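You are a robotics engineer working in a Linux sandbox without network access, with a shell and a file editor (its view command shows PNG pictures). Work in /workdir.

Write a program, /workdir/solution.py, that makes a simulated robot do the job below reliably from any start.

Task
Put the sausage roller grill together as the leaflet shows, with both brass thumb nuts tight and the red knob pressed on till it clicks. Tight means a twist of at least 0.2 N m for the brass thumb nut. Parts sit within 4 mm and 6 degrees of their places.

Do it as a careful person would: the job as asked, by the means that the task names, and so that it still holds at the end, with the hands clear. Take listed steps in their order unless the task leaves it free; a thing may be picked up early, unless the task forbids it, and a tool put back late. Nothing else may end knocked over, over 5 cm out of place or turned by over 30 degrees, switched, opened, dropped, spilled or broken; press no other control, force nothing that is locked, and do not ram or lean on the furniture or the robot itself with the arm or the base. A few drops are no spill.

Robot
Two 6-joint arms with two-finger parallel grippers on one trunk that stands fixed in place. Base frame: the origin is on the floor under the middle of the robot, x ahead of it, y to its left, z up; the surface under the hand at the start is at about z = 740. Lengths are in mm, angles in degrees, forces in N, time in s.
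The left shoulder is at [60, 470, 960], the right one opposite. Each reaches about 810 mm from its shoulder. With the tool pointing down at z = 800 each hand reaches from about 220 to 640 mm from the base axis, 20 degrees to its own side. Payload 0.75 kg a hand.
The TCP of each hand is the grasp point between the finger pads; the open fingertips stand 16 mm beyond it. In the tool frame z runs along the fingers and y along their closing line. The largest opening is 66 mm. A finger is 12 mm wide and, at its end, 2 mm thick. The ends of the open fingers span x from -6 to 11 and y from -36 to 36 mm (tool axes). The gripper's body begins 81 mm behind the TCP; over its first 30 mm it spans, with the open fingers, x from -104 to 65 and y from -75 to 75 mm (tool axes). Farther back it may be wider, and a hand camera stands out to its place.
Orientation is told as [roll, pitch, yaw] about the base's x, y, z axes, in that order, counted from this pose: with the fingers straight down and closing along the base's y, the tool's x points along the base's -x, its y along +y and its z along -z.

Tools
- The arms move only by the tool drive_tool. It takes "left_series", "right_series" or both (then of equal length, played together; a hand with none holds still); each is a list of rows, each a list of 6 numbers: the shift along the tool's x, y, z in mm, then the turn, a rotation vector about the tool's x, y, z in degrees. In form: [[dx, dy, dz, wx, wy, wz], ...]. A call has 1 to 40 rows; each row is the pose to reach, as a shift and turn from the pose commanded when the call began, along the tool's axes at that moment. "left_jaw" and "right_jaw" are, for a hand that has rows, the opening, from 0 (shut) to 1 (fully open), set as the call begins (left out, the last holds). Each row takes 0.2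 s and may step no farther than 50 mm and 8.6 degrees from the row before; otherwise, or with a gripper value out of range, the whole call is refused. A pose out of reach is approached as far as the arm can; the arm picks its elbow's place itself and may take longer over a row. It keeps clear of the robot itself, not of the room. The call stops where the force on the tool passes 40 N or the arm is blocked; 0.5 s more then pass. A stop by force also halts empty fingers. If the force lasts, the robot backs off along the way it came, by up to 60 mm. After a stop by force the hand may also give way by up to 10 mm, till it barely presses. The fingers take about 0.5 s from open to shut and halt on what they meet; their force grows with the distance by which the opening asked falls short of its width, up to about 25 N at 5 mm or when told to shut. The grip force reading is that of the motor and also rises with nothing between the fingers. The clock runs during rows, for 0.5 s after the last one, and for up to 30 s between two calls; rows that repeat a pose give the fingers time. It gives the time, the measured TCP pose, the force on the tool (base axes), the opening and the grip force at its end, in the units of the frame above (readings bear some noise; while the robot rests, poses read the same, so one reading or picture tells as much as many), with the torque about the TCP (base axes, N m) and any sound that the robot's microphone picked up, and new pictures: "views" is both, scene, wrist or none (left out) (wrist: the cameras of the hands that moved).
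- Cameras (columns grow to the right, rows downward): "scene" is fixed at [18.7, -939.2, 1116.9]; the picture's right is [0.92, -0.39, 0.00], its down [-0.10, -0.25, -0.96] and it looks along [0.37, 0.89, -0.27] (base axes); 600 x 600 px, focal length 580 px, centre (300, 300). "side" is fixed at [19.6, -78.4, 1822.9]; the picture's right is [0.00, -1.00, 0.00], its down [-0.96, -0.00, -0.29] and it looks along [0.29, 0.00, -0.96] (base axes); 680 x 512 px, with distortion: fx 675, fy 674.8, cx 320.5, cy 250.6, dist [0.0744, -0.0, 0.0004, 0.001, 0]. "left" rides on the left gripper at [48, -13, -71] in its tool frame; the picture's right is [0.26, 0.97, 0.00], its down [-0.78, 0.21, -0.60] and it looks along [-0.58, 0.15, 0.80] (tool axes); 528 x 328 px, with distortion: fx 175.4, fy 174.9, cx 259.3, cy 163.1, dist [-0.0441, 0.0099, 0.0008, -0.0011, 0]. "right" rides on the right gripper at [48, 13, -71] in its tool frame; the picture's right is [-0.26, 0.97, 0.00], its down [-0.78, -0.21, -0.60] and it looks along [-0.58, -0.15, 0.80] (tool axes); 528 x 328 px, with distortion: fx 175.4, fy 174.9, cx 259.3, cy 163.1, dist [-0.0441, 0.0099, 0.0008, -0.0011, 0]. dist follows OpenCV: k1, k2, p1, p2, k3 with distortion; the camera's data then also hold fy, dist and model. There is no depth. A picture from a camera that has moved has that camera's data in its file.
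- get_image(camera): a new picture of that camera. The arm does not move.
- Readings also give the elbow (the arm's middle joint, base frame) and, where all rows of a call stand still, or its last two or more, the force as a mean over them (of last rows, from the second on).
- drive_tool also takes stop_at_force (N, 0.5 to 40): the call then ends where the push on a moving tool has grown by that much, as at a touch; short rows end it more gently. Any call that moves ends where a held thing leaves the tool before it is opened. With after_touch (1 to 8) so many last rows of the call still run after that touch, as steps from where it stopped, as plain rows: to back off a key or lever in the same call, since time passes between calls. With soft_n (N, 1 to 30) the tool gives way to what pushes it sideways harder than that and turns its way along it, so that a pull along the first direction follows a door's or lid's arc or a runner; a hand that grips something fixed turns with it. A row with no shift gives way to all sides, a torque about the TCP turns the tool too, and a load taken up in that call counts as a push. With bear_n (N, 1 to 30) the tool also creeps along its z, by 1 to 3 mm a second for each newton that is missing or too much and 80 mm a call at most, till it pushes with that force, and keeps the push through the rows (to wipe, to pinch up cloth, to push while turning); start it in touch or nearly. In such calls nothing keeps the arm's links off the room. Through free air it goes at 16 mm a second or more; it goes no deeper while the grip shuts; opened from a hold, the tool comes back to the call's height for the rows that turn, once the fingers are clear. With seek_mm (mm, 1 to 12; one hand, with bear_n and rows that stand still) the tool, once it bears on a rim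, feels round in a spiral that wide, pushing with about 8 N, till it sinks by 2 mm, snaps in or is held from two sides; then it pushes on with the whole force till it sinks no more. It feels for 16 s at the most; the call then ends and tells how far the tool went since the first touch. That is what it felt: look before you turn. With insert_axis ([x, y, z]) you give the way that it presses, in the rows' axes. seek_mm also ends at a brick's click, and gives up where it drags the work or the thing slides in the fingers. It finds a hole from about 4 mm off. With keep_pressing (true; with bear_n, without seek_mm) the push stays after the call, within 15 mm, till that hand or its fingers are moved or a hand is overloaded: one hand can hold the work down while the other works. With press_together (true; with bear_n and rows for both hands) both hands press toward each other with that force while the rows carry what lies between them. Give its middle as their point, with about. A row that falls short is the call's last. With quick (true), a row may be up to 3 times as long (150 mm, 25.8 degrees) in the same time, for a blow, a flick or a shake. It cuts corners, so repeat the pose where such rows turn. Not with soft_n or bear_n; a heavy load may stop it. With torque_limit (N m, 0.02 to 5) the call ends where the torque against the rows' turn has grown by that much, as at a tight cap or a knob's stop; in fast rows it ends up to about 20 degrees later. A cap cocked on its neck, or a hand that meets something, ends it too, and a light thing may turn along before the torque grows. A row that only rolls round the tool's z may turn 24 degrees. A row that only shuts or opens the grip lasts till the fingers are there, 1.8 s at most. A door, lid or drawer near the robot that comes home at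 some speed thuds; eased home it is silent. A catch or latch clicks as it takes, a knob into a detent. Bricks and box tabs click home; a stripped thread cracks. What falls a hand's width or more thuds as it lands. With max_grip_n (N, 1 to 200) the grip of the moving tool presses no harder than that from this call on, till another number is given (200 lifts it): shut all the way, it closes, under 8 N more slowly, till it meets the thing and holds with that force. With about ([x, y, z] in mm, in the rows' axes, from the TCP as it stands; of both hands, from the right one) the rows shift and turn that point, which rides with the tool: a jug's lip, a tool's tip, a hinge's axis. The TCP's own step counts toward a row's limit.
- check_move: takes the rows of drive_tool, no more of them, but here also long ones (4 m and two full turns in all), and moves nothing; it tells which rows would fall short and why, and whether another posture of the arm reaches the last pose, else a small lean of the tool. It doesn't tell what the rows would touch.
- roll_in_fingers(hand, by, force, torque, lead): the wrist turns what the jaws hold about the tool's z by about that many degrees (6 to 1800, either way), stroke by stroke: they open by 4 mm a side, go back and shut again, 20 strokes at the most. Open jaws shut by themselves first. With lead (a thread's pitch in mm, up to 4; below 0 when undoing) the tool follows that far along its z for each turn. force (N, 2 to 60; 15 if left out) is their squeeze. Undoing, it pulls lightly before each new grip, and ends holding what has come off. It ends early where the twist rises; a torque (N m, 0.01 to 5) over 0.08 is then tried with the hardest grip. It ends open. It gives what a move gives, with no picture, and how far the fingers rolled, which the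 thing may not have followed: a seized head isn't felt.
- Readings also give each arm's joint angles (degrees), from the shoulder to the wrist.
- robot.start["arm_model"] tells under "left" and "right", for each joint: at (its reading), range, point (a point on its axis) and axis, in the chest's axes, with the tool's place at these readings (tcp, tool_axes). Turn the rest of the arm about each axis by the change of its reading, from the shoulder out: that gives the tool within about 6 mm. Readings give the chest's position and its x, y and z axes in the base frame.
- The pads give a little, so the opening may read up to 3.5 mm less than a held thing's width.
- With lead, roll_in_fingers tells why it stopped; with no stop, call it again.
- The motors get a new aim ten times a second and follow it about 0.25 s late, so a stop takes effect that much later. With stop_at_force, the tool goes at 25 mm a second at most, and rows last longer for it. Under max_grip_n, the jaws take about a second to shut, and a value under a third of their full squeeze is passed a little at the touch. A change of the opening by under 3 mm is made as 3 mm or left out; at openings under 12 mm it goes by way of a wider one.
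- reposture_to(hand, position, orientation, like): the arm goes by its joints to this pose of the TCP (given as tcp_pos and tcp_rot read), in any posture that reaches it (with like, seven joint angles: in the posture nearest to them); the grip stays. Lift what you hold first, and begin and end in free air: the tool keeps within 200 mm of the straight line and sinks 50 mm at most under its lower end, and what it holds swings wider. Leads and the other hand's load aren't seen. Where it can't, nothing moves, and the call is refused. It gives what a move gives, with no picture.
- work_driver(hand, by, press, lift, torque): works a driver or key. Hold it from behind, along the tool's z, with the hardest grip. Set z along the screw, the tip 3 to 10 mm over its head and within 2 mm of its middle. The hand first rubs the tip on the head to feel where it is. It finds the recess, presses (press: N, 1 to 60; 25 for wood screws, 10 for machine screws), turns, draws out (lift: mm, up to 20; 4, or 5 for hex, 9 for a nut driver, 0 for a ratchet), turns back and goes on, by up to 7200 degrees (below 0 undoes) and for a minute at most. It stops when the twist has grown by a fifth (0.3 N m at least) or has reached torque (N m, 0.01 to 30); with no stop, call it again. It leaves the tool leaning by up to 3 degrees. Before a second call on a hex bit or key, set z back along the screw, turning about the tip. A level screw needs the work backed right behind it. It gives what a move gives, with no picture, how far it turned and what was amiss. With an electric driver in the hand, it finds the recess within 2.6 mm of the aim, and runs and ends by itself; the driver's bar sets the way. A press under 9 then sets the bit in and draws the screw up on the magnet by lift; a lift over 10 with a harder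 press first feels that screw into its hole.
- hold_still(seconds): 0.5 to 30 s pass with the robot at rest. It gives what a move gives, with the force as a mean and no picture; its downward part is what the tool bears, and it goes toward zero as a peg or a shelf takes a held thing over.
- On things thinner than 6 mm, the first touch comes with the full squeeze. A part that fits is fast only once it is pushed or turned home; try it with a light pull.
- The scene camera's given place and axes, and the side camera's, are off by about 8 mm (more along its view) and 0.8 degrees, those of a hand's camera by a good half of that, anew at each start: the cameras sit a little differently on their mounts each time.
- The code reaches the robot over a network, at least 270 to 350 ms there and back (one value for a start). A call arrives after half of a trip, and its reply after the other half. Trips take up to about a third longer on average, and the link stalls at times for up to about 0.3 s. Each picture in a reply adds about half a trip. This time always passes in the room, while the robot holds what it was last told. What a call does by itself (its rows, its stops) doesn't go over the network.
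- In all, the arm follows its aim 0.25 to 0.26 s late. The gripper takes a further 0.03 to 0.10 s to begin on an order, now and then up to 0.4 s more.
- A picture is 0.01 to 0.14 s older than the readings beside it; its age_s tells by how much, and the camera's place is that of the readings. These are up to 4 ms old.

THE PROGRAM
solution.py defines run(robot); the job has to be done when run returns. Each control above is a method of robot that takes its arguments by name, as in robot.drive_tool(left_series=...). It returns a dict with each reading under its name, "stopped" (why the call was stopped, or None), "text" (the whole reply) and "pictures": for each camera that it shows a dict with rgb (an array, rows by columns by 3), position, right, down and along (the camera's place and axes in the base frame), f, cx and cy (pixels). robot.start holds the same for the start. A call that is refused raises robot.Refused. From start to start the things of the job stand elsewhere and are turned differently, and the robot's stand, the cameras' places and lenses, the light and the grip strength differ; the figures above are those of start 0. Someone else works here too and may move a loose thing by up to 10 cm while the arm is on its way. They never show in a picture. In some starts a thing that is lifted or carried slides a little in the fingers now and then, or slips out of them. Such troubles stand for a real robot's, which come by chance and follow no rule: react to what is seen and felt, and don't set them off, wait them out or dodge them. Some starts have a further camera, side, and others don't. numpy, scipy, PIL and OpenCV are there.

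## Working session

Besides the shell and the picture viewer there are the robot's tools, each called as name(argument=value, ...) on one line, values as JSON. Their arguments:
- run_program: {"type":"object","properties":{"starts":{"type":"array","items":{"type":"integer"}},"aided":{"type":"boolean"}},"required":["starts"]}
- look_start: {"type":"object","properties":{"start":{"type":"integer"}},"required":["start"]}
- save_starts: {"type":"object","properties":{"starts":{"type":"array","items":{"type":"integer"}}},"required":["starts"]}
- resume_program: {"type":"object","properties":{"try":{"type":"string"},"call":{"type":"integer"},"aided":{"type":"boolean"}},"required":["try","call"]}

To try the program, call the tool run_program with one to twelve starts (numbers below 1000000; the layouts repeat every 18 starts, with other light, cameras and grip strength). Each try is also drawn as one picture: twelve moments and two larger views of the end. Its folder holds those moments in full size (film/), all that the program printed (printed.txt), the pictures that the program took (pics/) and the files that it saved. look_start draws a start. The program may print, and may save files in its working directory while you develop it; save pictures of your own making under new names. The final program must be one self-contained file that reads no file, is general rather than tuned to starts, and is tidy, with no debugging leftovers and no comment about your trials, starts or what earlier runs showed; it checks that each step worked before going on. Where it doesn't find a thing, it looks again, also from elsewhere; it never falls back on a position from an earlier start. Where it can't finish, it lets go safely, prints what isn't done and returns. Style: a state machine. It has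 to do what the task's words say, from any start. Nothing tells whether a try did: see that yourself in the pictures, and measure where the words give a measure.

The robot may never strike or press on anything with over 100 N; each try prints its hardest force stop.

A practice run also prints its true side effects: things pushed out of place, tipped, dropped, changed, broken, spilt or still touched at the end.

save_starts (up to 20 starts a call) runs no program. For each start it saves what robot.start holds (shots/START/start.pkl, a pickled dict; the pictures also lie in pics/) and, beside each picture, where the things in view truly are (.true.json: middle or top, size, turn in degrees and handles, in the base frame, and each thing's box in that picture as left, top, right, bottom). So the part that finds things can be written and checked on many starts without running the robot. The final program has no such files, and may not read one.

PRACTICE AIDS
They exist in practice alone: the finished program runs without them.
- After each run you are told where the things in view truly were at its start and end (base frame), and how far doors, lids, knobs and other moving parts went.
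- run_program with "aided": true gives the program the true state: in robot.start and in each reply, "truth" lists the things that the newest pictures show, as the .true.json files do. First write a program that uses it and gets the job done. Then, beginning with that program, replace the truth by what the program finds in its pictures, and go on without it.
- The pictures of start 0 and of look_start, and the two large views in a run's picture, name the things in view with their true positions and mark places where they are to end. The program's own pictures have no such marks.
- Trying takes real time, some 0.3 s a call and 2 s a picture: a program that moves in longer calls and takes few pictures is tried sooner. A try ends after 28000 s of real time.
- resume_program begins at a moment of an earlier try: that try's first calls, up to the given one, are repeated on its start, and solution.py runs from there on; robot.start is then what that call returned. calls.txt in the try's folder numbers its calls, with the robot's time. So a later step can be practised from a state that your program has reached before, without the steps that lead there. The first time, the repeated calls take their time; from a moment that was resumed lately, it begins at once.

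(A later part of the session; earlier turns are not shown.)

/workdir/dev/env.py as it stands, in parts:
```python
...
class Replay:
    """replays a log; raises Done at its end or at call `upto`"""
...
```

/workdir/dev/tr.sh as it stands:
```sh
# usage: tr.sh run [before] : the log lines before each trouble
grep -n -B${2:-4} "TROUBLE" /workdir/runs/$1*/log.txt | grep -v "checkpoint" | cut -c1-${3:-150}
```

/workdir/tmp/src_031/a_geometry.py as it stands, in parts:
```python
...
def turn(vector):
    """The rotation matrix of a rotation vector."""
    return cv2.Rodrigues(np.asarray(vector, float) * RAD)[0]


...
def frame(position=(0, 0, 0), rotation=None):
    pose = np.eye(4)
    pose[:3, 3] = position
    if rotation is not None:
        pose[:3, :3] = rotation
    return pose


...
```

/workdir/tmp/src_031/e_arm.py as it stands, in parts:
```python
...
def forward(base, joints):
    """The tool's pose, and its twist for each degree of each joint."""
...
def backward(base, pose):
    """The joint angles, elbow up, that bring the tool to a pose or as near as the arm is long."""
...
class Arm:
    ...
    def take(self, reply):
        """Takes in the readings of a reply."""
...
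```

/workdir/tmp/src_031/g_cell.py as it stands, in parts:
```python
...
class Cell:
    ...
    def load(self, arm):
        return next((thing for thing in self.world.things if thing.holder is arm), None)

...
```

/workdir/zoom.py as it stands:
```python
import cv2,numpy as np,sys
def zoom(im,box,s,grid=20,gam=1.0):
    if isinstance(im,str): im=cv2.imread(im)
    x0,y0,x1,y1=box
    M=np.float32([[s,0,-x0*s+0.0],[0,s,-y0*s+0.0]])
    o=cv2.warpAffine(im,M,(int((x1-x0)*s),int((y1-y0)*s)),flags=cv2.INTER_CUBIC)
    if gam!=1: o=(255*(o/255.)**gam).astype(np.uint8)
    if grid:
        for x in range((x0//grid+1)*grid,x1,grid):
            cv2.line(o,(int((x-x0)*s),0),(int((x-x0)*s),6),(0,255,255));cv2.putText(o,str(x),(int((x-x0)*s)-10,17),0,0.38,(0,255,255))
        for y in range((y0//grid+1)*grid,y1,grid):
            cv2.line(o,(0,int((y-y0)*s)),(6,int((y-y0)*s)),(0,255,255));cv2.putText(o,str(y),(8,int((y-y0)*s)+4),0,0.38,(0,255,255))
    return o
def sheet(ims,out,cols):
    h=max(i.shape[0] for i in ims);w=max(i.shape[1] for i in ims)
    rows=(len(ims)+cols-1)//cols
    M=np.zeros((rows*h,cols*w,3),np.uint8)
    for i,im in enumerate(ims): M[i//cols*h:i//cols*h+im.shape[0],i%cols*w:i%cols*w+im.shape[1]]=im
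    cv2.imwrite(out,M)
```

run_program(starts=[36,63,21,64,50,53,52,49])

```text
start 36: the program ran to its end; ended at 1677 s after 825 calls; force stops 0; side effects: none; picture: runs/031_start36/film.png
truly, at the start (base frame, mm): roller grill body middle [412.0, -67.0, 818.0], turned 167.0 degrees; grease pan middle [448.0, -295.0, 762.0], turned -90.0 degrees; steel roller middle [295.0, 215.0, 774.0], turned -90.0 degrees; steel roller middle [353.0, 215.0, 774.0], turned -90.0 degrees; steel roller middle [411.0, 215.0, 774.0], turned -90.0 degrees; steel roller middle [469.0, 215.0, 774.0], turned -90.0 degrees; steel roller middle [527.0, 215.0, 774.0], turned -90.0 degrees; black keeper bar middle [450.0, -412.0, 757.0], turned -90.0 degrees; black keeper bar middle [450.0, -462.0, 757.0], turned -90.0 degrees; brass thumb nut middle [266.0, -227.0, 760.0], turned -48.0 degrees; brass thumb nut middle [272.0, -346.0, 760.0], turned 149.0 degrees; red heat knob middle [293.0, -439.0, 763.0], turned -131.0 degrees; blue prep board middle [410.0, -60.0, 746.0], turned -90.0 degrees; roller cradle middle [410.0, 215.0, 764.0], turned -90.0 degrees; roller grill leaflet middle [692.0, -14.0, 873.0], turned -88.0 degrees
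truly, at the end (base frame, mm): roller grill body middle [412.0, -67.0, 818.0], turned 167.0 degrees; grease pan middle [448.0, -61.0, 808.0], turned 166.0 degrees; steel roller middle [429.0, -139.0, 836.0], turned 167.0 degrees; steel roller middle [435.0, -106.0, 836.0], turned 167.0 degrees; steel roller middle [453.0, -42.0, 836.0], turned -13.0 degrees; steel roller middle [459.0, -10.0, 836.0], turned -13.0 degrees; steel roller middle [442.0, -74.0, 836.0], turned 167.0 degrees; black keeper bar middle [361.0, -55.0, 865.0], turned -13.0 degrees; black keeper bar middle [526.0, -94.0, 865.0], turned 167.0 degrees; brass thumb nut middle [381.0, 32.0, 879.0], turned -127.0 degrees; brass thumb nut middle [547.0, -6.0, 879.0], turned -30.0 degrees; red heat knob middle [330.0, -2.0, 826.0], turned -143.0 degrees; roller cradle middle [411.0, 215.0, 764.0], turned -90.0 degrees
Trouble in check: the pan is not home
Done: the pan
Done: roller 1
Done: roller 2
Done: roller 3
Done: roller 4
Done: roller 5
Done: bar 1
Done: bar 2
Trouble in fasten: the fingers did not get to the nut
Done: nut 1
Trouble in fetch: the nut has been moved
Done: nut 2
Done: the knob
The grill is put together.

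start 63: the program crashed; ended at 188 s after 98 calls; force stops 0; side effects: grill body is still touched; picture: runs/031_start63/film.png
truly, at the start (base frame, mm): roller grill body middle [520.0, -11.0, 818.0], turned -90.0 degrees; grease pan middle [548.0, -245.0, 762.0], turned -90.0 degrees; steel roller middle [395.0, 265.0, 774.0], turned -90.0 degrees; steel roller middle [453.0, 265.0, 774.0], turned -90.0 degrees; steel roller middle [511.0, 265.0, 774.0], turned -90.0 degrees; steel roller middle [569.0, 265.0, 774.0], turned -90.0 degrees; steel roller middle [627.0, 265.0, 774.0], turned -90.0 degrees; black keeper bar middle [550.0, -362.0, 757.0], turned -90.0 degrees; black keeper bar middle [550.0, -412.0, 757.0], turned -90.0 degrees; brass thumb nut middle [377.0, -103.0, 760.0], turned -84.0 degrees; brass thumb nut middle [374.0, -342.0, 760.0], turned -152.0 degrees; red heat knob middle [407.0, -406.0, 763.0], turned -86.0 degrees; blue prep board middle [510.0, -10.0, 746.0], turned -90.0 degrees; roller cradle middle [510.0, 265.0, 764.0], turned -90.0 degrees
truly, at the end (base frame, mm): roller grill body middle [520.0, -11.0, 818.0], turned -90.0 degrees; grease pan middle [507.0, 20.0, 808.0], turned -90.0 degrees; steel roller middle [394.0, 265.0, 774.0], turned -90.0 degrees; steel roller middle [452.0, 265.0, 774.0], turned -90.0 degrees; steel roller middle [510.0, 265.0, 774.0], turned -90.0 degrees; steel roller middle [587.0, 21.0, 836.0], turned -90.0 degrees; steel roller middle [626.0, 265.0, 774.0], turned -90.0 degrees; black keeper bar middle [550.0, -362.0, 757.0], turned -90.0 degrees; black keeper bar middle [550.0, -412.0, 757.0], turned -90.0 degrees; brass thumb nut middle [377.0, -103.0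, 760.0], turned -84.0 degrees; brass thumb nut middle [374.0, -342.0, 760.0], turned -152.0 degrees; red heat knob middle [407.0, -406.0, 763.0], turned -86.0 degrees; roller cradle middle [510.0, 265.0, 764.0], turned -90.0 degrees; blue prep board middle [510.0, -10.0, 746.0], turned -90.0 degrees; roller grill leaflet middle [812.0, 13.0, 873.0], turned -92.0 degrees
Done: the pan
Done: roller 1
Traceback (most recent call last):
  File "/workdir/dev/env.py", line 63, in run
    def run(robot): Assembly(Rec(robot)).run()
                    ~~~~~~~~~~~~~~~~~~~~~~~~^^
  File "/workdir/src/k_machine.py", line 41, in run
    state = state()
  File "/workdir/src/k_machine.py", line 78, in fetch
    self.pick(self.thing, pick)
    ~~~~~~~~~^^^^^^^^^^^^^^^^^^
  File "/workdir/src/i_handling.py", line 39, in pick
    self.close_in(thing, stance)
    ~~~~~~~~~~~~~^^^^^^^^^^^^^^^
  File "/workdir/src/i_handling.py", line 18, in close_in
    arm.settle(thing.pose @ grip.pose, within=(0.9, 0.9, 1.5))
    ~~~~~~~~~~^^^^^^^^^^^^^^^^^^^^^^^^^^^^^^^^^^^^^^^^^^^^^^^^
  File "/workdir/src/e_arm.py", line 223, in settle
    log('      settle', difference(here, pose).round(1), self.force, 'blocked' * blocked)
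                                                                     ~~~~~~~~~~^~~~~~~~~
TypeError: can't multiply sequence by non-int of type 'numpy.bool'

start 21: the program crashed; ended at 457 s after 247 calls; force stops 0; side effects: grill board is still touched; grill bar is still touched; picture: runs/031_start21/film.png
truly, at the start (base frame, mm): roller grill body middle [466.0, -63.0, 818.0], turned -91.0 degrees; grease pan middle [490.0, -298.0, 762.0], turned -91.0 degrees; steel roller middle [345.0, 215.0, 774.0], turned -91.0 degrees; steel roller middle [403.0, 214.0, 774.0], turned -91.0 degrees; steel roller middle [461.0, 213.0, 774.0], turned -91.0 degrees; steel roller middle [519.0, 212.0, 774.0], turned -91.0 degrees; steel roller middle [577.0, 211.0, 774.0], turned -91.0 degrees; black keeper bar middle [450.0, -419.0, 757.0], turned 87.0 degrees; black keeper bar middle [489.0, -465.0, 757.0], turned -91.0 degrees; brass thumb nut middle [282.0, -82.0, 753.0], turned 88.0 degrees; brass thumb nut middle [333.0, -320.0, 760.0], turned -91.0 degrees; red heat knob middle [331.0, -369.0, 763.0], turned -16.0 degrees; roller cradle middle [460.0, 213.0, 764.0], turned -91.0 degrees; blue prep board middle [456.0, -62.0, 746.0], turned -91.0 degrees
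truly, at the end (base frame, mm): roller grill body middle [466.0, -63.0, 818.0], turned -91.0 degrees; grease pan middle [453.0, -31.0, 808.0], turned -91.0 degrees; steel roller middle [434.0, -29.0, 836.0], turned -91.0 degrees; steel roller middle [467.0, -29.0, 836.0], turned -91.0 degrees; steel roller middle [500.0, -30.0, 836.0], turned -91.0 degrees; steel roller middle [533.0, -32.0, 836.0], turned -91.0 degrees; steel roller middle [401.0, -30.0, 836.0], turned -91.0 degrees; black keeper bar middle [464.0, -116.0, 865.0], turned 89.0 degrees; black keeper bar middle [312.0, -117.0, 758.0], turned 178.0 degrees; brass thumb nut middle [282.0, -82.0, 753.0], turned 88.0 degrees; brass thumb nut middle [333.0, -320.0, 760.0], turned -91.0 degrees; red heat knob middle [331.0, -369.0, 763.0], turned -16.0 degrees; blue prep board middle [456.0, -62.0, 746.0], turned -91.0 degrees; roller cradle middle [460.0, 213.0, 764.0], turned -91.0 degrees; roller grill leaflet middle [765.0, -160.0, 873.0], turned -91.0 degrees
Trouble in fetch: the pan has been moved
Done: the pan
Done: roller 1
Done: roller 2
Done: roller 3
Done: roller 4
Done: roller 5
Done: bar 1
Traceback (most recent call last):
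  File "/workdir/dev/env.py", line 63, in run
    def run(robot): Assembly(Rec(robot)).run()
                    ~~~~~~~~~~~~~~~~~~~~~~~~^^
  File "/workdir/src/k_machine.py", line 41, in run
    state = state()
  File "/workdir/src/k_machine.py", line 81, in fetch
    self.put_down(self.thing, *changes)
    ~~~~~~~~~~~~~^^^^^^^^^^^^^^^^^^^^^^
  File "/workdir/src/i_handling.py", line 85, in put_down
    arm.settle(tool, within=(1.5, 1.5, 1.5), tries=3)
    ~~~~~~~~~~^^^^^^^^^^^^^^^^^^^^^^^^^^^^^^^^^^^^^^^
  File "/workdir/src/e_arm.py", line 223, in settle
    log('      settle', difference(here, pose).round(1), self.force, 'blocked' * blocked)
                                                                     ~~~~~~~~~~^~~~~~~~~
TypeError: can't multiply sequence by non-int of type 'numpy.bool'

start 64: the program crashed; ended at 2610 s after 1434 calls; force stops 1, the hardest at 40 N; side effects: grill knob is still touched; picture: runs/031_start64/film.png
truly, at the start (base frame, mm): roller grill body middle [533.0, -95.0, 818.0], turned 80.0 degrees; grease pan middle [549.0, -346.0, 762.0], turned -90.0 degrees; steel roller middle [392.0, 163.0, 774.0], turned -90.0 degrees; steel roller middle [450.0, 163.0, 774.0], turned -90.0 degrees; steel roller middle [508.0, 164.0, 774.0], turned -90.0 degrees; steel roller middle [566.0, 164.0, 774.0], turned -90.0 degrees; steel roller middle [624.0, 165.0, 774.0], turned -90.0 degrees; black keeper bar middle [552.0, -463.0, 757.0], turned -90.0 degrees; black keeper bar middle [553.0, -513.0, 757.0], turned -90.0 degrees; brass thumb nut middle [381.0, 9.0, 760.0], turned 5.0 degrees; brass thumb nut middle [405.0, -506.0, 760.0], turned -64.0 degrees; red heat knob middle [390.0, -377.0, 763.0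], turned 43.0 degrees; blue prep board middle [509.0, -111.0, 746.0], turned -90.0 degrees; roller cradle middle [507.0, 164.0, 764.0], turned -90.0 degrees
truly, at the end (base frame, mm): roller grill body middle [531.0, -94.0, 818.0], turned 81.0 degrees; grease pan middle [539.0, -128.0, 808.0], turned 80.0 degrees; steel roller middle [493.0, -120.0, 836.0], turned 81.0 degrees; steel roller middle [525.0, -127.0, 836.0], turned 81.0 degrees; steel roller middle [558.0, -130.0, 836.0], turned -99.0 degrees; steel roller middle [590.0, -136.0, 836.0], turned -99.0 degrees; steel roller middle [461.0, -114.0, 836.0], turned 81.0 degrees; black keeper bar middle [538.0, -42.0, 865.0], turned -99.0 degrees; black keeper bar middle [511.0, -211.0, 865.0], turned -99.0 degrees; brass thumb nut middle [628.0, -57.0, 879.0], turned -133.0 degrees; brass thumb nut middle [601.0, -224.0, 879.0], turned -19.0 degrees; red heat knob middle [493.0, 200.0, 767.0], turned 25.0 degrees; roller cradle middle [507.0, 164.0, 764.0], turned -90.0 degrees; blue prep board middle [509.0, -112.0, 746.0], turned -90.0 degrees; roller grill leaflet middle [811.0, -118.0, 873.0], turned -89.0 degrees
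Done: the pan
Done: roller 1
Done: roller 2
Done: roller 3
Done: roller 4
Done: roller 5
Done: bar 1
Done: bar 2
Trouble in fasten: the nut is no longer between the fingers
Trouble in fasten: the nut is no longer between the fingers
Done: nut 1
Done: nut 2
Trouble in fit: the knob lies too badly in the fingers
Trouble in recover: stopped in row 4 (left hand): the force on the tool passed its limit at 40 N (the readings are from after the stop); the commanded pose is now the measured one
Traceback (most recent call last):
  File "/workdir/dev/env.py", line 63, in run
    def run(robot): Assembly(Rec(robot)).run()
                    ~~~~~~~~~~~~~~~~~~~~~~~~^^
  File "/workdir/src/k_machine.py", line 41, in run
    state = state()
  File "/workdir/src/k_machine.py", line 136, in recover
    self.free_hands()
    ~~~~~~~~~~~~~~~^^
  File "/workdir/src/k_machine.py", line 132, in free_hands
    self.put_down(load, Planner(self, load).set_aside(arm))
    ~~~~~~~~~~~~~^^^^^^^^^^^^^^^^^^^^^^^^^^^^^^^^^^^^^^^^^^
  File "/workdir/src/i_handling.py", line 85, in put_down
    arm.settle(tool, within=(1.5, 1.5, 1.5), tries=3)
    ~~~~~~~~~~^^^^^^^^^^^^^^^^^^^^^^^^^^^^^^^^^^^^^^^
  File "/workdir/src/e_arm.py", line 223, in settle
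    log('      settle', difference(here, pose).round(1), self.force, 'blocked' * blocked)
                                                                     ~~~~~~~~~~^~~~~~~~~
TypeError: can't multiply sequence by non-int of type 'numpy.bool'

start 50: the program crashed; ended at 566 s after 269 calls; force stops 0; side effects: grill board is still touched; grill bar is still touched; picture: runs/031_start50/film.png
truly, at the start (base frame, mm): roller grill body middle [478.0, -78.0, 818.0], turned 11.0 degrees; grease pan middle [498.0, -345.0, 762.0], turned -90.0 degrees; steel roller middle [345.0, 165.0, 774.0], turned -90.0 degrees; steel roller middle [403.0, 165.0, 774.0], turned -90.0 degrees; steel roller middle [461.0, 165.0, 774.0], turned -90.0 degrees; steel roller middle [519.0, 165.0, 774.0], turned -90.0 degrees; steel roller middle [577.0, 165.0, 774.0], turned -90.0 degrees; black keeper bar middle [500.0, -462.0, 757.0], turned -90.0 degrees; black keeper bar middle [500.0, -512.0, 757.0], turned -90.0 degrees; brass thumb nut middle [306.0, -284.0, 760.0], turned 27.0 degrees; brass thumb nut middle [342.0, -370.0, 760.0], turned -90.0 degrees; red heat knob middle [345.0, -445.0, 763.0], turned -90.0 degrees; blue prep board middle [460.0, -110.0, 746.0], turned -90.0 degrees; roller cradle middle [460.0, 165.0, 764.0], turned -90.0 degrees
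truly, at the end (base frame, mm): roller grill body middle [478.0, -78.0, 818.0], turned 11.0 degrees; grease pan middle [450.0, -96.0, 808.0], turned 11.0 degrees; steel roller middle [453.0, -115.0, 836.0], turned -169.0 degrees; steel roller middle [439.0, -51.0, 836.0], turned -169.0 degrees; steel roller middle [434.0, -19.0, 836.0], turned 11.0 degrees; steel roller middle [445.0, -83.0, 836.0], turned 11.0 degrees; steel roller middle [458.0, -149.0, 836.0], turned 11.0 degrees; black keeper bar middle [462.0, -383.0, 758.0], turned -1.0 degrees; black keeper bar middle [500.0, -512.0, 757.0], turned -90.0 degrees; brass thumb nut middle [306.0, -284.0, 760.0], turned 27.0 degrees; brass thumb nut middle [342.0, -370.0, 760.0], turned -90.0 degrees; red heat knob middle [345.0, -445.0, 763.0], turned -90.0 degrees; blue prep board middle [460.0, -110.0, 746.0], turned -90.0 degrees; roller cradle middle [459.0, 165.0, 764.0], turned -90.0 degrees; roller grill leaflet middle [776.0, -73.0, 873.0], turned -93.0 degrees
Done: the pan
Done: roller 1
Done: roller 2
Done: roller 3
Done: roller 4
Done: roller 5
Traceback (most recent call last):
  File "/workdir/dev/env.py", line 63, in run
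    def run(robot): Assembly(Rec(robot)).run()
                    ~~~~~~~~~~~~~~~~~~~~~~~~^^
  File "/workdir/src/k_machine.py", line 41, in run
    state = state()
  File "/workdir/src/k_machine.py", line 81, in fetch
    self.put_down(self.thing, *changes)
    ~~~~~~~~~~~~~^^^^^^^^^^^^^^^^^^^^^^
  File "/workdir/src/i_handling.py", line 85, in put_down
    arm.settle(tool, within=(1.5, 1.5, 1.5), tries=3)
    ~~~~~~~~~~^^^^^^^^^^^^^^^^^^^^^^^^^^^^^^^^^^^^^^^
  File "/workdir/src/e_arm.py", line 223, in settle
    log('      settle', difference(here, pose).round(1), self.force, 'blocked' * blocked)
                                                                     ~~~~~~~~~~^~~~~~~~~
TypeError: can't multiply sequence by non-int of type 'numpy.bool'

start 53: the program crashed; ended at 93 s after 43 calls; force stops 0; side effects: grill tray is still touched; picture: runs/031_start53/film.png
truly, at the start (base frame, mm): roller grill body middle [457.0, 62.0, 818.0], turned -91.0 degrees; grease pan middle [483.0, -173.0, 762.0], turned -91.0 degrees; steel roller middle [335.0, 339.0, 774.0], turned -91.0 degrees; steel roller middle [393.0, 339.0, 774.0], turned -91.0 degrees; steel roller middle [451.0, 338.0, 774.0], turned -91.0 degrees; steel roller middle [509.0, 337.0, 774.0], turned -91.0 degrees; steel roller middle [567.0, 336.0, 774.0], turned -91.0 degrees; black keeper bar middle [507.0, -289.0, 757.0], turned 91.0 degrees; black keeper bar middle [482.0, -340.0, 757.0], turned -91.0 degrees; brass thumb nut middle [311.0, -13.0, 760.0], turned -92.0 degrees; brass thumb nut middle [338.0, -283.0, 760.0], turned 130.0 degrees; red heat knob middle [335.0, -344.0, 763.0], turned -62.0 degrees; roller cradle middle [451.0, 338.0, 764.0],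 turned -91.0 degrees; blue prep board middle [447.0, 63.0, 746.0], turned -91.0 degrees
truly, at the end (base frame, mm): roller grill body middle [457.0, 62.0, 818.0], turned -91.0 degrees; grease pan middle [484.0, -171.0, 762.0], turned -91.0 degrees; steel roller middle [335.0, 339.0, 774.0], turned -91.0 degrees; steel roller middle [393.0, 339.0, 774.0], turned -91.0 degrees; steel roller middle [451.0, 338.0, 774.0], turned -91.0 degrees; steel roller middle [509.0, 337.0, 774.0], turned -91.0 degrees; steel roller middle [567.0, 336.0, 774.0], turned -91.0 degrees; black keeper bar middle [507.0, -289.0, 757.0], turned 91.0 degrees; black keeper bar middle [482.0, -340.0, 757.0], turned -91.0 degrees; brass thumb nut middle [311.0, -13.0, 760.0], turned -92.0 degrees; brass thumb nut middle [338.0, -283.0, 760.0], turned 130.0 degrees; red heat knob middle [335.0, -344.0, 763.0], turned -62.0 degrees; blue prep board middle [447.0, 63.0, 746.0], turned -91.0 degrees; roller cradle middle [451.0, 338.0, 764.0], turned -91.0 degrees
Traceback (most recent call last):
  File "/workdir/dev/env.py", line 63, in run
    def run(robot): Assembly(Rec(robot)).run()
                    ~~~~~~~~~~~~~~~~~~~~~~~~^^
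  File "/workdir/src/k_machine.py", line 41, in run
    state = state()
  File "/workdir/src/k_machine.py", line 78, in fetch
    self.pick(self.thing, pick)
    ~~~~~~~~~^^^^^^^^^^^^^^^^^^
  File "/workdir/src/i_handling.py", line 39, in pick
    self.close_in(thing, stance)
    ~~~~~~~~~~~~~^^^^^^^^^^^^^^^
  File "/workdir/src/i_handling.py", line 18, in close_in
    arm.settle(thing.pose @ grip.pose, within=(0.9, 0.9, 1.5))
    ~~~~~~~~~~^^^^^^^^^^^^^^^^^^^^^^^^^^^^^^^^^^^^^^^^^^^^^^^^
  File "/workdir/src/e_arm.py", line 223, in settle
    log('      settle', difference(here, pose).round(1), self.force, 'blocked' * blocked)
                                                                     ~~~~~~~~~~^~~~~~~~~
TypeError: can't multiply sequence by non-int of type 'numpy.bool'

start 52: the program crashed; ended at 580 s after 300 calls; force stops 0; side effects: grill board is still touched; grill bar is still touched; picture: runs/031_start52/film.png
truly, at the start (base frame, mm): roller grill body middle [534.0, -161.0, 818.0], turned -93.0 degrees; grease pan middle [548.0, -395.0, 762.0], turned -90.0 degrees; steel roller middle [395.0, 115.0, 774.0], turned -90.0 degrees; steel roller middle [453.0, 115.0, 774.0], turned -90.0 degrees; steel roller middle [511.0, 115.0, 774.0], turned -90.0 degrees; steel roller middle [569.0, 115.0, 774.0], turned -90.0 degrees; steel roller middle [627.0, 115.0, 774.0], turned -90.0 degrees; black keeper bar middle [550.0, -512.0, 757.0], turned -90.0 degrees; black keeper bar middle [550.0, -562.0, 757.0], turned -90.0 degrees; brass thumb nut middle [341.0, -169.0, 752.0], turned -151.0 degrees; brass thumb nut middle [376.0, -427.0, 760.0], turned -146.0 degrees; red heat knob middle [365.0, -501.0, 763.0],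 turned 44.0 degrees; roller cradle middle [510.0, 115.0, 764.0], turned -90.0 degrees; blue prep board middle [510.0, -160.0, 746.0], turned -90.0 degrees
truly, at the end (base frame, mm): roller grill body middle [534.0, -161.0, 818.0], turned -93.0 degrees; grease pan middle [523.0, -127.0, 808.0], turned -93.0 degrees; steel roller middle [470.0, -127.0, 836.0], turned -93.0 degrees; steel roller middle [504.0, -127.0, 836.0], turned -93.0 degrees; steel roller middle [537.0, -129.0, 836.0], turned -93.0 degrees; steel roller middle [570.0, -130.0, 836.0], turned -93.0 degrees; steel roller middle [603.0, -133.0, 836.0], turned -93.0 degrees; black keeper bar middle [530.0, -214.0, 865.0], turned -93.0 degrees; black keeper bar middle [462.0, -550.0, 758.0], turned -90.0 degrees; brass thumb nut middle [341.0, -169.0, 752.0], turned -151.0 degrees; brass thumb nut middle [376.0, -427.0, 760.0], turned -146.0 degrees; red heat knob middle [365.0, -501.0, 763.0], turned 44.0 degrees; blue prep board middle [510.0, -160.0, 746.0], turned -90.0 degrees
Done: the pan
Done: roller 1
Done: roller 2
Done: roller 3
Done: roller 4
Done: roller 5
Done: bar 1
Traceback (most recent call last):
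  File "/workdir/dev/env.py", line 63, in run
    def run(robot): Assembly(Rec(robot)).run()
                    ~~~~~~~~~~~~~~~~~~~~~~~~^^
  File "/workdir/src/k_machine.py", line 41, in run
    state = state()
  File "/workdir/src/k_machine.py", line 81, in fetch
    self.put_down(self.thing, *changes)
    ~~~~~~~~~~~~~^^^^^^^^^^^^^^^^^^^^^^
  File "/workdir/src/i_handling.py", line 85, in put_down
    arm.settle(tool, within=(1.5, 1.5, 1.5), tries=3)
    ~~~~~~~~~~^^^^^^^^^^^^^^^^^^^^^^^^^^^^^^^^^^^^^^^
  File "/workdir/src/e_arm.py", line 223, in settle
    log('      settle', difference(here, pose).round(1), self.force, 'blocked' * blocked)
                                                                     ~~~~~~~~~~^~~~~~~~~
TypeError: can't multiply sequence by non-int of type 'numpy.bool'

start 49: the program crashed; ended at 184 s after 96 calls; force stops 0; side effects: grill body is still touched; picture: runs/031_start49/film.png
truly, at the start (base frame, mm): roller grill body middle [452.0, -92.0, 818.0], turned -91.0 degrees; grease pan middle [476.0, -327.0, 762.0], turned -91.0 degrees; steel roller middle [332.0, 186.0, 774.0], turned -91.0 degrees; steel roller middle [390.0, 185.0, 774.0], turned -91.0 degrees; steel roller middle [448.0, 183.0, 774.0], turned -91.0 degrees; steel roller middle [506.0, 182.0, 774.0], turned -91.0 degrees; steel roller middle [564.0, 181.0, 774.0], turned -91.0 degrees; black keeper bar middle [573.0, -451.0, 757.0], turned 84.0 degrees; black keeper bar middle [475.0, -494.0, 757.0], turned -91.0 degrees; brass thumb nut middle [299.0, -56.0, 760.0], turned 137.0 degrees; brass thumb nut middle [403.0, -443.0, 760.0], turned -102.0 degrees; red heat knob middle [333.0, -473.0, 763.0], turned -53.0 degrees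; blue prep board middle [442.0, -91.0, 746.0], turned -91.0 degrees; roller cradle middle [448.0, 183.0, 764.0], turned -91.0 degrees; roller grill leaflet middle [738.0, -60.0, 873.0], turned -94.0 degrees
truly, at the end (base frame, mm): roller grill body middle [452.0, -92.0, 818.0], turned -91.0 degrees; grease pan middle [440.0, -58.0, 808.0], turned -91.0 degrees; steel roller middle [333.0, 186.0, 774.0], turned -91.0 degrees; steel roller middle [391.0, 185.0, 774.0], turned -91.0 degrees; steel roller middle [449.0, 183.0, 774.0], turned -91.0 degrees; steel roller middle [520.0, -61.0, 836.0], turned -91.0 degrees; steel roller middle [565.0, 181.0, 774.0], turned -91.0 degrees; black keeper bar middle [573.0, -451.0, 757.0], turned 84.0 degrees; black keeper bar middle [475.0, -494.0, 757.0], turned -91.0 degrees; brass thumb nut middle [299.0, -56.0, 760.0], turned 137.0 degrees; brass thumb nut middle [403.0, -443.0, 760.0], turned -102.0 degrees; red heat knob middle [333.0, -473.0, 763.0], turned -53.0 degrees; roller cradle middle [448.0, 183.0, 764.0], turned -91.0 degrees; blue prep board middle [442.0, -91.0, 746.0], turned -91.0 degrees; roller grill leaflet middle [738.0, -60.0, 873.0], turned -94.0 degrees
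Done: the pan
Done: roller 1
Traceback (most recent call last):
  File "/workdir/dev/env.py", line 63, in run
    def run(robot): Assembly(Rec(robot)).run()
                    ~~~~~~~~~~~~~~~~~~~~~~~~^^
  File "/workdir/src/k_machine.py", line 41, in run
    state = state()
  File "/workdir/src/k_machine.py", line 78, in fetch
    self.pick(self.thing, pick)
    ~~~~~~~~~^^^^^^^^^^^^^^^^^^
  File "/workdir/src/i_handling.py", line 39, in pick
    self.close_in(thing, stance)
    ~~~~~~~~~~~~~^^^^^^^^^^^^^^^
  File "/workdir/src/i_handling.py", line 18, in close_in
    arm.settle(thing.pose @ grip.pose, within=(0.9, 0.9, 1.5))
    ~~~~~~~~~~^^^^^^^^^^^^^^^^^^^^^^^^^^^^^^^^^^^^^^^^^^^^^^^^
  File "/workdir/src/e_arm.py", line 223, in settle
    log('      settle', difference(here, pose).round(1), self.force, 'blocked' * blocked)
                                                                     ~~~~~~~~~~^~~~~~~~~
TypeError: can't multiply sequence by non-int of type 'numpy.bool'
```

```bash
cd /workdir && sed -i "s/'blocked' \* blocked)/'blocked' * bool(blocked))/" src/e_arm.py && sed -i "s/'blocked' \* blocked)/'blocked' * bool(blocked))/" tmp/src_031/e_arm.py && grep -h fingers runs/031*/log.txt | grep -v TROUB | tr '\n' ';' ; echo; sh dev/tr.sh 031_start36 14 | cut -c1-140
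```

```text
  fingers left 0.85 [ 3.2  4.5 -7.7];  fingers right 0.83 [ 5.6  2.4 -3.1];  fingers left 0.85 [-7.5 -0.4  2.7];  fingers right 0.84 [ 1.2  4.5 -4.2];  fingers left 0.83 [-0.2 -3.1 -1.5];  fingers right 0.84 [-3.  -0.7 11.1];  fingers left 0.86 [ 3.  -1.6  5.8];  fingers right 0.82 [ 5.3 -1.8 -6.1];  fingers left 0.86 [-1.5  1.8  9.6];  fingers right 0.82 [-1.2 -0.8 -0.9];  fingers left 0.81 [ 2.6 -4.1 -0.7];  fingers right 0.83 [2.1 4.7 0.7];  fingers left 0.84 [ 3.  -3.7  1.5];  fingers right 0.83 [-1.  -0.7 -0.7];  fingers left 0.85 [-5.2  5.1  4.9];  fingers right 0.85 [ 4.2 -0.8  8.7];
56-== fasten the pan 118.1 call 53
57-poke left 11.999999999999988 [-128.4     1.6    25.24]
58-      settle [ 0.7  1.2 -2.6  0.1 -0.1  0.1] [-6.9  6.2  2.6] 
59-      settle [ 1.7  0.5 -1.1  0.1 -0.2  0.2] [ 9.8 -6.9 -3.5] 
60-      settle [-0.8  0.4 -1.  -0.1 -0.1  0.3] [ 7.9 -4.7 -2.7] 
61-  pushed 3 49.06685435980985 48.60720340395064 [-8.7  8.9  1.8]
62-  pushed 3 49.06685435980985 48.715574981603126 [-11.8  12.6   3.5]
63-      ODD roller 0.14/40
64-      track pan 0 0.64/63 13.4 [-2.5  0.3 -0.1 -0.  -0.  -0.3]
65-      track pan 1 0.67/67 17.8 [-2.   1.5 -0.2 -0.  -1.   0.1]
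66-== check the pan 138.6 call 63
67-      track pan 0 0.74/70 23.3 [ 0.2 -0.1 -0.1  0.  -0.   0. ]
68-      track pan 1 0.75/67 23.5 [-0.4  0.9 -3.3  0.9 -0.  -0. ]
69-  checked [-5.6 -1.6  1.8]
70:TROUBLE in check: the pan is not home
--
471-      track nut 1 0.80/38 15.4 [ 0.2 -0.  -1.  -0.   0.   0. ]
472-  released True [[0.1, -0.0, -0.8]]
474-== fasten nut 1 733.7 call 375
475-strokes left 0.0 216.0 -114.0
476-      track nut 0 0.68/48 13.4 [-0.3 -0.1 -0.2 -0.  -0.1 -0. ]
477-      track nut 1 0.72/46 14.3 [-0.9 -0.9 -2.7  0.2 -1.3 -0. ]
478-      track nut 0 0.65/58 14.3 [ 0.1  0.  -0.4 -0.1  0.1  0. ]
479-      settle [ 1.1  0.1  2.1 -0.1 -0.1  0.2] [ 1.  -0.7  2.4] 
480-      settle [ 0.2  1.4 -1.8  0.3  0.2 -0. ] [ 1.8 -3.3  2.8] 
481-      settle [-1.1 -0.9 -0.4 -0.1 -0.1 -0.1] [ 3.8 -5.3 -2.2] 
482-      settle [ 2.3  0.2  3.1 -0.5 -0.4 -0.2] [ 0.2 -0.1 -2.4] 
483-      settle [-3.2 -0.2 -3.2  0.2  0.2 -0.2] [-5.2  6.9 -0.2] 
484-  at [ 2.2 -1.3  2.7 -0.4 -0.4  0.2]
485:TROUBLE in fasten: the fingers did not get to the nut
--
539-  stroke h 0.0 0.69 w 25.2 to 23 [-0.7  0.7 -3.1] [ 5.5 -7.1  2.6] [ 0.18  0.12 -0.15] -0.14
540-    tighten 19 [-0.8  0.8 -2.9  0.6  0.1  2.7] [-6.2  8.2 -7.8] [-0.17 -0.07  0.34] 0.33 25.5
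541-    tighten 15 [-0.7  1.  -2.9  0.5  0.3  2.8] [-2.6  3.4 -3.3] [ 0.01 -0.09  0.35] 0.35 25.5
542-    tighten 11 [-0.4  1.4 -2.9  0.7  0.2  3.2] [-5.8  6.4 -3.8] [-0.17 -0.06  0.38] 0.37 25.5
543-      track nut 0 0.71/44 13.4 [ 0.   0.2 -0.1 -0.  -0.  -0. ]
544-      track nut 1 0.80/40 15.4 [ 1.4  1.1 -3.8  0.3 -1.   0. ]
545-== check nut 1 977.2 call 465
546-  checked [ 0.   0.2 -0.1]
547-== choose nut 2 977.2 call 465
549-== fetch nut 2 977.2 call 465
550-plan [('r', 35, [-6.0, 0.0, 20.0]), ('r', 35, [-6.0, 0.0, 20.0])]
551-      track nut 0 0.00/36 None [0. 0. 0. 0. 0. 0.]
552-      track nut 1 0.00/38 None [0. 0. 0. 0. 0. 0.]
553:TROUBLE in fetch: the nut has been moved
```

```bash
cd /workdir && grep -n "==\|TROUBLE\|^plan\|^strokes\|poke" runs/031_start64/log.txt | cut -c1-150 | sed -n '28,90p'
```

```text
221:== check roller 3 414.3 call 200
223:== choose roller 4 414.3 call 200
225:== fetch roller 4 414.3 call 200
226:plan [('l', 10, [-0.0, -25.0, 9.0]), ('l', 61, [-0.0, -25.0, 9.0]), ('r', 60, [0.0, 7.0, 9.0]), ('r', 10, [0.0, 7.0, 9.0])]
250:== fit roller 4 462.5 call 225
266:== fasten roller 4 484.2 call 236
267:== check roller 4 484.2 call 236
269:== choose roller 5 484.2 call 236
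271:== fetch roller 5 484.2 call 236
272:plan [('l', 28, [-0.0, -26.0, 9.0]), ('l', 48, [-0.0, -26.0, 9.0]), ('r', 46, [0.0, -5.0, 9.0]), ('r', 22, [0.0, -5.0, 9.0])]
294:== fit roller 5 536.6 call 261
314:== fasten roller 5 560.7 call 274
315:== check roller 5 560.7 call 274
317:== choose bar 1 560.7 call 274
319:== fetch bar 1 560.7 call 274
320:plan [('r', 0, [3.0, 0.0, 18.0]), ('r', 0, [3.0, 0.0, 18.0])]
335:== fetch bar 1 590.1 call 290
336:plan [('r', 40, [31.0, 0.0, 15.0]), ('r', 40, [31.0, 0.0, 15.0])]
345:== fit bar 1 608.3 call 299
370:== fasten bar 1 649.1 call 317
371:== check bar 1 649.1 call 317
373:== choose bar 2 649.1 call 317
375:== fetch bar 2 649.1 call 317
376:plan [('r', 0, [3.0, 0.0, 18.0]), ('r', 0, [3.0, 0.0, 18.0])]
385:== fit bar 2 666.3 call 326
412:== fasten bar 2 698.4 call 344
413:== check bar 2 698.4 call 344
415:== choose nut 1 698.4 call 344
417:== fetch nut 1 698.4 call 344
418:plan [('r', 45, [-7.0, 0.0, 19.0]), ('r', 45, [-7.0, 0.0, 19.0])]
435:== fit nut 1 716.2 call 356
453:== fasten nut 1 740.2 call 371
454:strokes right 54.99999999999999 -102.0 -168.0
719:TROUBLE in fasten: the nut is no longer between the fingers
721:== recover nut 1 1302.1 call 674
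726:== fasten nut 1 1315.3 call 682
727:strokes right 54.99999999999999 -102.0 -168.0
833:TROUBLE in fasten: the nut is no longer between the fingers
835:== recover nut 1 1479.2 call 785
840:== fasten nut 1 1492.1 call 793
841:strokes right 54.99999999999999 -102.0 -168.0
1278:== check nut 1 2156.6 call 1220
1280:== choose nut 2 2156.6 call 1220
1282:== fetch nut 2 2156.6 call 1220
1283:plan [('r', 15, [-2.0, 0.0, 21.0]), ('r', 15, [-2.0, 0.0, 21.0])]
1294:== fit nut 2 2175.0 call 1231
1311:== fasten nut 2 2197.7 call 1244
1312:strokes right 19.999999999999993 -93.0 -201.0
1434:== check nut 2 2508.5 call 1385
1436:== choose the knob 2508.5 call 1385
1438:== fetch the knob 2508.5 call 1385
1439:plan [('r', 5, [0.0, 0.0, 23.0]), ('r', 5, [0.0, 0.0, 23.0])]
1457:== fetch the knob 2541.8 call 1401
1458:plan [('l', 45, [-6.0, 0.0, 23.0]), ('l', 45, [-6.0, 0.0, 23.0])]
1473:== fit the knob 2566.6 call 1413
1489:TROUBLE in fit: the knob lies too badly in the fingers
1491:== recover the knob 2592.3 call 1426
1493:TROUBLE in recover: stopped in row 4 (left hand): the force on the tool passed its limit at 40 N (the readings are from after the stop); the comm
1495:== recover the knob 2598.4 call 1429
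```

```bash
cd /workdir/dev && export OMP_NUM_THREADS=1 OPENBLAS_NUM_THREADS=1 && cat > t30.py <<'EOF'
from env import *
import env
env.log=lambda *a:None
# joint-space record of every call: true commanded offset where it can be tracked
def record(run):
    R=Replay(run);out={}
    for h in ('left','right'):
        arm=Arm(R,h,[]);cmd=arm.reading.copy();rec=[];ok=True
        for i,(n,k,r) in enumerate(R.L):
            if h+'_series' not in k: continue
            rows=np.array(k[h+'_series']);q0=arm.joints;c0=backward(arm.shoulder,cmd)
            way=[backward(arm.shoulder,cmd@frame(x[:3],turn(x[3:]))) for x in rows]
            cmd=cmd@frame(rows[-1,:3],turn(rows[-1,3:]));arm.take(r)
            if r['stopped'] or 'bear_n' in k:
                cmd=forward(arm.shoulder,arm.joints+lag(arm.joints,0))[0];ok=False
            rec.append(dict(i=i,n=len(rows),q0=q0,q=arm.joints,c0=c0,c=backward(arm.shoulder,cmd),ok=ok,f=arm.force,way=np.array(way),k=k,t=r['t']))
        out[h]=rec
    return out
if __name__=='__main__':
    rec=record(sys.argv[1])[sys.argv[2]]
    for x in rec:
        if int(sys.argv[3])<=x['i']<=int(sys.argv[4]): print(x['i'],x['n'],x['q'].round().astype(int),'dc',(x['c']-x['c0']).round(2),'dq',(x['q']-x['q0']).round(2),'off',(x['c']-x['q'])[:5].round(2),x['ok'])
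EOF
python t30.py 031_start36 left 375 420
```

```text
377 20 [ -53   53  -50   -4   90 -165] dc [ -44.66   56.81  -58.14   -0.18    3.33 -172.27] dq [ -43.6    56.73  -59.45   -0.83    4.15 -171.39] off [ 0.61 -1.28 -0.43  0.41  0.47] False
379 5 [ -52   53  -45   -3   82 -165] dc [ 0.51  0.72  6.28  0.65 -8.01 -0.13] dq [ 0.24  0.8   5.34  0.73 -7.52 -0.28] off [ 0.88 -1.36  0.51  0.33 -0.02] False
381 2 [ -52   54  -45   -3   82 -165] dc [-0.4   0.13  0.09  0.   -0.01 -0.  ] dq [ 0.03  0.24  0.32 -0.06 -0.02  0.24] off [ 0.45 -1.47  0.28  0.39 -0.01] False
382 2 [ -53   53  -45   -3   82 -165] dc [-0.09 -1.66 -0.72 -0.    0.03  0.  ] dq [-0.28 -0.27  0.22  0.06 -0.5  -0.26] off [ 0.64 -2.86 -0.66  0.33  0.52] False
383 2 [ -52   53  -45   -3   82 -164] dc [ 0.45 -0.04 -0.02 -0.    0.01  0.  ] dq [ 0.38 -0.27 -0.19 -0.03 -0.03  0.48] off [ 0.71 -2.63 -0.49  0.36  0.55] False
384 2 [ -53   53  -44   -3   82 -165] dc [-0.48  1.71  0.82 -0.01 -0.07  0.  ] dq [-0.47  0.31  0.66 -0.06 -0.05 -0.46] off [ 0.7  -1.23 -0.33  0.42  0.53] False
385 2 [ -52   54  -45   -3   82 -165] dc [ 0.54 -1.67 -0.91 -0.02  0.06  0.01] dq [ 0.36  0.08 -1.29  0.09  0.36  0.03] off [ 0.89 -2.98  0.04  0.3   0.23] False
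386 3 [ -52   53  -45   -3   82 -165] dc [0. 0. 0. 0. 0. 0.] dq [ 0.04 -0.14  0.12 -0.12 -0.06 -0.14] off [ 0.85 -2.84 -0.08  0.43  0.29] False
387 3 [ -52   53  -51   -3   90 -165] dc [-0.03 -0.98 -6.83 -0.    8.03  0.01] dq [ 0.01 -0.9  -6.19  0.02  7.81 -0.22] off [ 0.81 -2.93 -0.72  0.41  0.51] False
390 20 [-9 -4  9 -4 86  8] dc [ 44.28 -54.65  59.84  -0.78  -3.82 173.55] dq [ 43.62 -56.2   60.24  -0.37  -4.21 172.98] off [ 1.47 -1.38 -1.13  0.    0.9 ] False
396 20 [ -53   53  -52   -3   91 -165] dc [ -44.65   56.49  -60.26    0.69    4.4  -173.59] dq [ -44.     56.48  -61.2     0.26    4.85 -172.48] off [ 0.82 -1.36 -0.19  0.43  0.45] False
398 6 [ -52   53  -44   -3   82 -165] dc [ 0.59  0.56  8.34  0.13 -8.64 -0.14] dq [ 0.55  0.39  8.06  0.15 -8.54 -0.39] off [ 0.86 -1.19  0.09  0.41  0.35] False
400 2 [ -53   53  -45   -3   82 -165] dc [-0.57  0.21 -0.73 -0.   -0.01 -0.  ] dq [-0.4   0.2  -0.16  0.07 -0.16  0.1 ] off [ 0.69 -1.19 -0.48  0.33  0.5 ] False
401 4 [ -52   54  -45   -3   82 -165] dc [0. 0. 0. 0. 0. 0.] dq [ 0.06  0.11 -0.18  0.    0.07 -0.04] off [ 0.63 -1.3  -0.29  0.33  0.43] False
402 36 [-52  54 -45  -3  82 118] dc [  0.36   0.03   0.45  -0.28   0.11 283.51] dq [  0.25   0.26  -0.27  -0.26   0.38 283.16] off [ 0.74 -1.53  0.42  0.31  0.16] False
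403 6 [-52  54 -45  -3  82 165] dc [ 0.   -0.    0.03  0.   -0.03 47.17] dq [-0.07 -0.04  0.13 -0.05 -0.28 47.12] off [ 0.81 -1.49  0.32  0.37  0.42] False
404 3 [-52  54 -45  -3  82 165] dc [0. 0. 0. 0. 0. 0.] dq [ 0.01  0.    0.08  0.   -0.07  0.11] off [ 0.8  -1.49  0.25  0.37  0.49] False
405 36 [ -53   53  -44   -3   82 -118] dc [  -0.48   -1.73   -0.04    0.42    0.3  -283.44] dq [  -0.34   -0.59    0.39    0.55    0.32 -283.05] off [ 0.66 -2.64 -0.18  0.24  0.46] False
406 6 [ -53   53  -44   -3   82 -165] dc [  0.     0.     0.    -0.     0.   -47.14] dq [  0.01  -0.06   0.07  -0.05  -0.05 -47.13] off [ 0.65 -2.58 -0.25  0.29  0.51] False
408 2 [ -52   54  -45   -3   82 -165] dc [ 0.4   2.08 -0.93  0.   -0.03 -0.  ] dq [ 0.3   0.48 -0.38 -0.07  0.02 -0.09] off [ 0.74 -0.97 -0.8   0.37  0.46] False
409 2 [ -53   54  -45   -3   82 -165] dc [-0.47  0.1  -0.19  0.   -0.01 -0.  ] dq [-0.48  0.32 -0.36  0.1   0.01 -0.1 ] off [ 0.76 -1.19 -0.64  0.27  0.44] False
410 2 [ -52   54  -44   -3   82 -165] dc [ 0.53 -1.73  0.48 -0.01  0.04  0.01] dq [ 0.56 -0.31  0.63 -0.05 -0.5   0.29] off [ 0.74 -2.61 -0.78  0.31  0.98] False
411 2 [ -53   54  -45   -3   82 -165] dc [-0.54 -0.09 -0.56 -0.    0.01 -0.  ] dq [-0.51  0.01 -0.44 -0.08  0.14 -0.  ] off [ 0.7  -2.71 -0.9   0.39  0.84] False
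412 2 [ -52   54  -45   -3   82 -165] dc [ 0.53 -0.05  0.68  0.   -0.    0.  ] dq [ 0.43 -0.02 -0.11  0.03  0.22 -0.18] off [ 0.8  -2.73 -0.1   0.36  0.61] False
413 4 [ -52   54  -45   -3   82 -165] dc [0. 0. 0. 0. 0. 0.] dq [-0.16 -0.04  0.07 -0.1   0.   -0.04] off [ 0.96 -2.69 -0.17  0.46  0.61] False
414 36 [-52  53 -45  -3  82 118] dc [  0.06   1.62   0.41  -0.3   -0.54 283.45] dq [  0.25  -0.03   0.26  -0.28  -0.1  282.87] off [ 0.77 -1.04 -0.03  0.44  0.18] False
415 6 [-52  53 -45  -3  82 166] dc [ 0.    0.03  0.03  0.   -0.03 47.16] dq [-0.06 -0.05  0.14 -0.06 -0.34 47.55] off [ 0.83 -0.96 -0.13  0.5   0.49] False
416 3 [-52  54 -45  -3  82 166] dc [0. 0. 0. 0. 0. 0.] dq [ 0.09  0.24 -0.08  0.05  0.06  0.08] off [ 0.74 -1.2  -0.05  0.45  0.43] False
417 36 [ -53   53  -45   -3   82 -118] dc [  -0.56   -1.68   -0.04    0.37    0.29 -283.62] dq [  -0.41   -0.27   -0.12    0.34    0.52 -283.2 ] off [ 0.59 -2.61  0.03  0.48  0.21] False
418 6 [ -53   53  -44   -3   82 -165] dc [  0.     0.     0.    -0.     0.   -47.15] dq [  0.02  -0.03   0.47  -0.    -0.45 -47.21] off [ 0.57 -2.57 -0.43  0.48  0.66] False
420 2 [ -52   54  -45   -3   82 -165] dc [ 0.42  1.76 -0.69  0.   -0.02  0.  ] dq [ 0.28  0.32 -0.57 -0.02  0.15  0.08] off [ 0.71 -1.14 -0.55  0.51  0.48] False
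```

```bash
cd /workdir/dev && export OMP_NUM_THREADS=1 OPENBLAS_NUM_THREADS=1 && cat > t31.py <<'EOF'
from t30 import *
ALL={}
for d in sorted(glob.glob('/workdir/runs/026*')+glob.glob('/workdir/runs/031*')):
    run=os.path.basename(d);rec=record(run)
    for h in rec:
        for x in rec[h]: x['k']={k:v for k,v in x['k'].items() if 'series' not in k}
    ALL[run]=rec
pickle.dump(ALL,open('../tmp/rec.pkl','wb'))
EOF
python t31.py; cat > t32.py <<'EOF'
import pickle,numpy as np
ALL=pickle.load(open('../tmp/rec.pkl','rb'))
for run,rec in ALL.items():
  for h in rec:
    rows=[];lean=np.zeros(6)
    for x in rec[h]:
        dc=x['c']-x['c0'];dq=x['q']-x['q0']
        if x['n']==2 and not x['k'] and np.abs(dc[5])<3:
            for j in range(5):
                if abs(dc[j])>0.05 and lean[j]: rows.append((j,np.sign(dc[j])!=lean[j],abs(dc[j]),(dc[j]-dq[j])*np.sign(dc[j]),x['q'][2]))
        w=np.r_[[x['c0']],x['way']]
        for a,b in zip(w,w[1:]): lean=np.where(np.abs(b-a)>0.03,np.sign(b-a),lean)
    rows=np.array(rows,float)
    if len(rows)<40: continue
    s=''
    for j in (0,1,2,4):
        for rev in (1,0):
            r=rows[(rows[:,0]==j)&(rows[:,1]==rev)]
            s+=f' {"J%d"%j if rev else "|"} {r[:,3].mean():5.2f}±{r[:,3].std():.2f}({len(r):2d})' if len(r)>1 else ' -'
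    print(run[:3],run[9:],h[0],s)
EOF
python t32.py
```

```text
026 20 l  J0  0.19±0.12(65) | -0.05±0.05( 2) J1  1.67±0.19(26) | -0.01±0.14(39) J2  0.39±0.49(33) | -0.08±0.25(34) J4  0.12±0.38(12) | -0.22±0.37( 4)
026 20 r  J0  0.32±0.13(40) |  0.05±0.13(38) J1  1.61±0.21(44) | -0.02±0.18(43) J2  0.63±0.25(49) | -0.08±0.35(39) J4  0.10±0.30(23) | -0.11±0.27( 9)
026 21 l  J0  0.16±0.11(15) |  0.09±0.10(13) J1  1.44±0.54( 6) |  0.23±0.34(27) J2  0.72±0.24(12) |  0.08±0.27(21) J4  0.15±0.25( 9) |  0.08±0.19( 5)
026 21 r  J0  0.20±0.14(16) |  0.11±0.18( 8) J1  1.79±0.15( 9) |  0.05±0.14(14) J2  0.83±0.18(10) |  0.00±0.28(15) J4  0.33±0.17( 5) | -0.07±0.22( 6)
026 25 l  J0  0.24±0.10(43) |  0.17±0.57( 7) J1  1.74±0.32(26) |  0.02±0.21(26) J2  0.56±0.38(29) |  0.00±0.54(28) J4  0.05±0.27(10) |  0.11±0.31( 9)
026 25 r  J0  0.26±0.15(28) | -0.04±0.13( 9) J1  1.60±0.21(26) |  0.00±0.14(20) J2  0.64±0.18(20) | -0.00±0.34(25) J4  0.13±0.20( 5) | -0.01±0.12( 7)
026 34 r  J0  0.28±0.10(78) | -0.06±0.07(11) J1  1.71±0.18(47) |  0.00±0.33(40) J2  0.58±0.38(66) | -0.21±0.28(27) J4  0.31±0.18( 6) |  0.23±0.27( 7)
026 36 r  J0  0.36±0.10( 3) |  0.11±0.12(15) - |  0.52±0.11(24) J2  0.86±0.32( 7) |  0.19±0.18(11) J4  0.33±0.03( 4) |  0.05±0.23( 8)
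026 47 l  J0  0.26±0.11(19) | -0.08±0.07( 4) J1  1.56±0.18(11) |  0.00±0.11(12) J2  0.31±0.25(18) | -0.10±0.24( 6) J4  0.02±0.33( 4) | -0.19±0.20( 6)
026 47 r  J0  0.29±0.60(101) |  0.24±0.36(48) J1  1.51±0.29(77) | -0.05±0.29(52) J2  0.48±0.43(78) | -0.17±0.39(65) J4  0.12±0.37(28) | -0.12±0.48(23)
026 63 l  J0  0.27±0.10(37) |  0.03±0.13(18) J1  1.76±0.23(22) |  0.02±0.16(30) J2  0.56±0.40(34) | -0.06±0.33(26) J4  0.27±0.30(10) | -0.04±0.40(14)
026 63 r  J0  0.29±0.09( 5) |  0.04±0.08( 5) J1  1.11±1.02( 3) |  0.01±0.44( 9) J2  0.75±0.24( 3) |  0.15±0.35( 8) J4 -0.23±0.56( 6) |  0.27±0.23( 3)
026 64 l  J0  0.20±0.08(12) | -0.11±0.09( 4) J1  1.74±0.16( 6) |  0.00±0.09(11) J2  0.44±0.39(10) | -0.06±0.12( 8) J4  0.07±0.35( 3) |  0.26±0.18( 4)
026 64 r  J0  0.29±0.13(102) |  0.00±0.15(71) J1  1.70±0.40(84) | -0.01±0.25(121) J2  0.73±0.43(114) | -0.08±0.36(101) J4  0.48±0.34(55) | -0.14±0.32(56)
031 21 l  J0  0.18±0.09(16) | -0.23±0.12( 2) J1  1.53±0.23( 9) |  0.02±0.09( 9) J2  0.58±0.18(10) | -0.08±0.23(13) - -
031 36 l  J0  0.19±0.12(29) | -0.04±0.10( 6) J1  1.54±0.24(22) | -0.06±0.13(12) J2  0.36±0.41(20) | -0.12±0.37(14) J4  0.03±0.21( 4) | -0.31±0.23( 3)
031 36 r  J0  0.26±0.10(63) |  0.02±0.10(38) J1  1.74±0.21(50) | -0.06±0.26(59) J2  0.65±0.40(45) | -0.05±0.43(66) J4  0.39±0.38(22) |  0.03±0.60(21)
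031 50 r  J0  0.25±0.15(16) | -0.01±0.12( 3) J1  1.63±0.17( 6) | -0.02±0.14(12) J2  0.36±0.28( 7) |  0.01±0.39( 6) - -
031 52 r  J0  0.24±0.15(16) | -0.01±0.08( 7) J1  1.68±0.19(10) | -0.08±0.18(16) J2  0.54±0.21(11) | -0.12±0.31(12) J4  0.06±0.05( 4) | -0.02±0.29( 3)
031 64 r  J0  0.28±0.09(125) | -0.02±0.21(104) J1  1.78±0.16(74) | -0.06±0.19(162) J2  0.67±0.35(86) | -0.13±0.41(154) J4  0.65±0.39(28) | -0.15±0.39(93)
```

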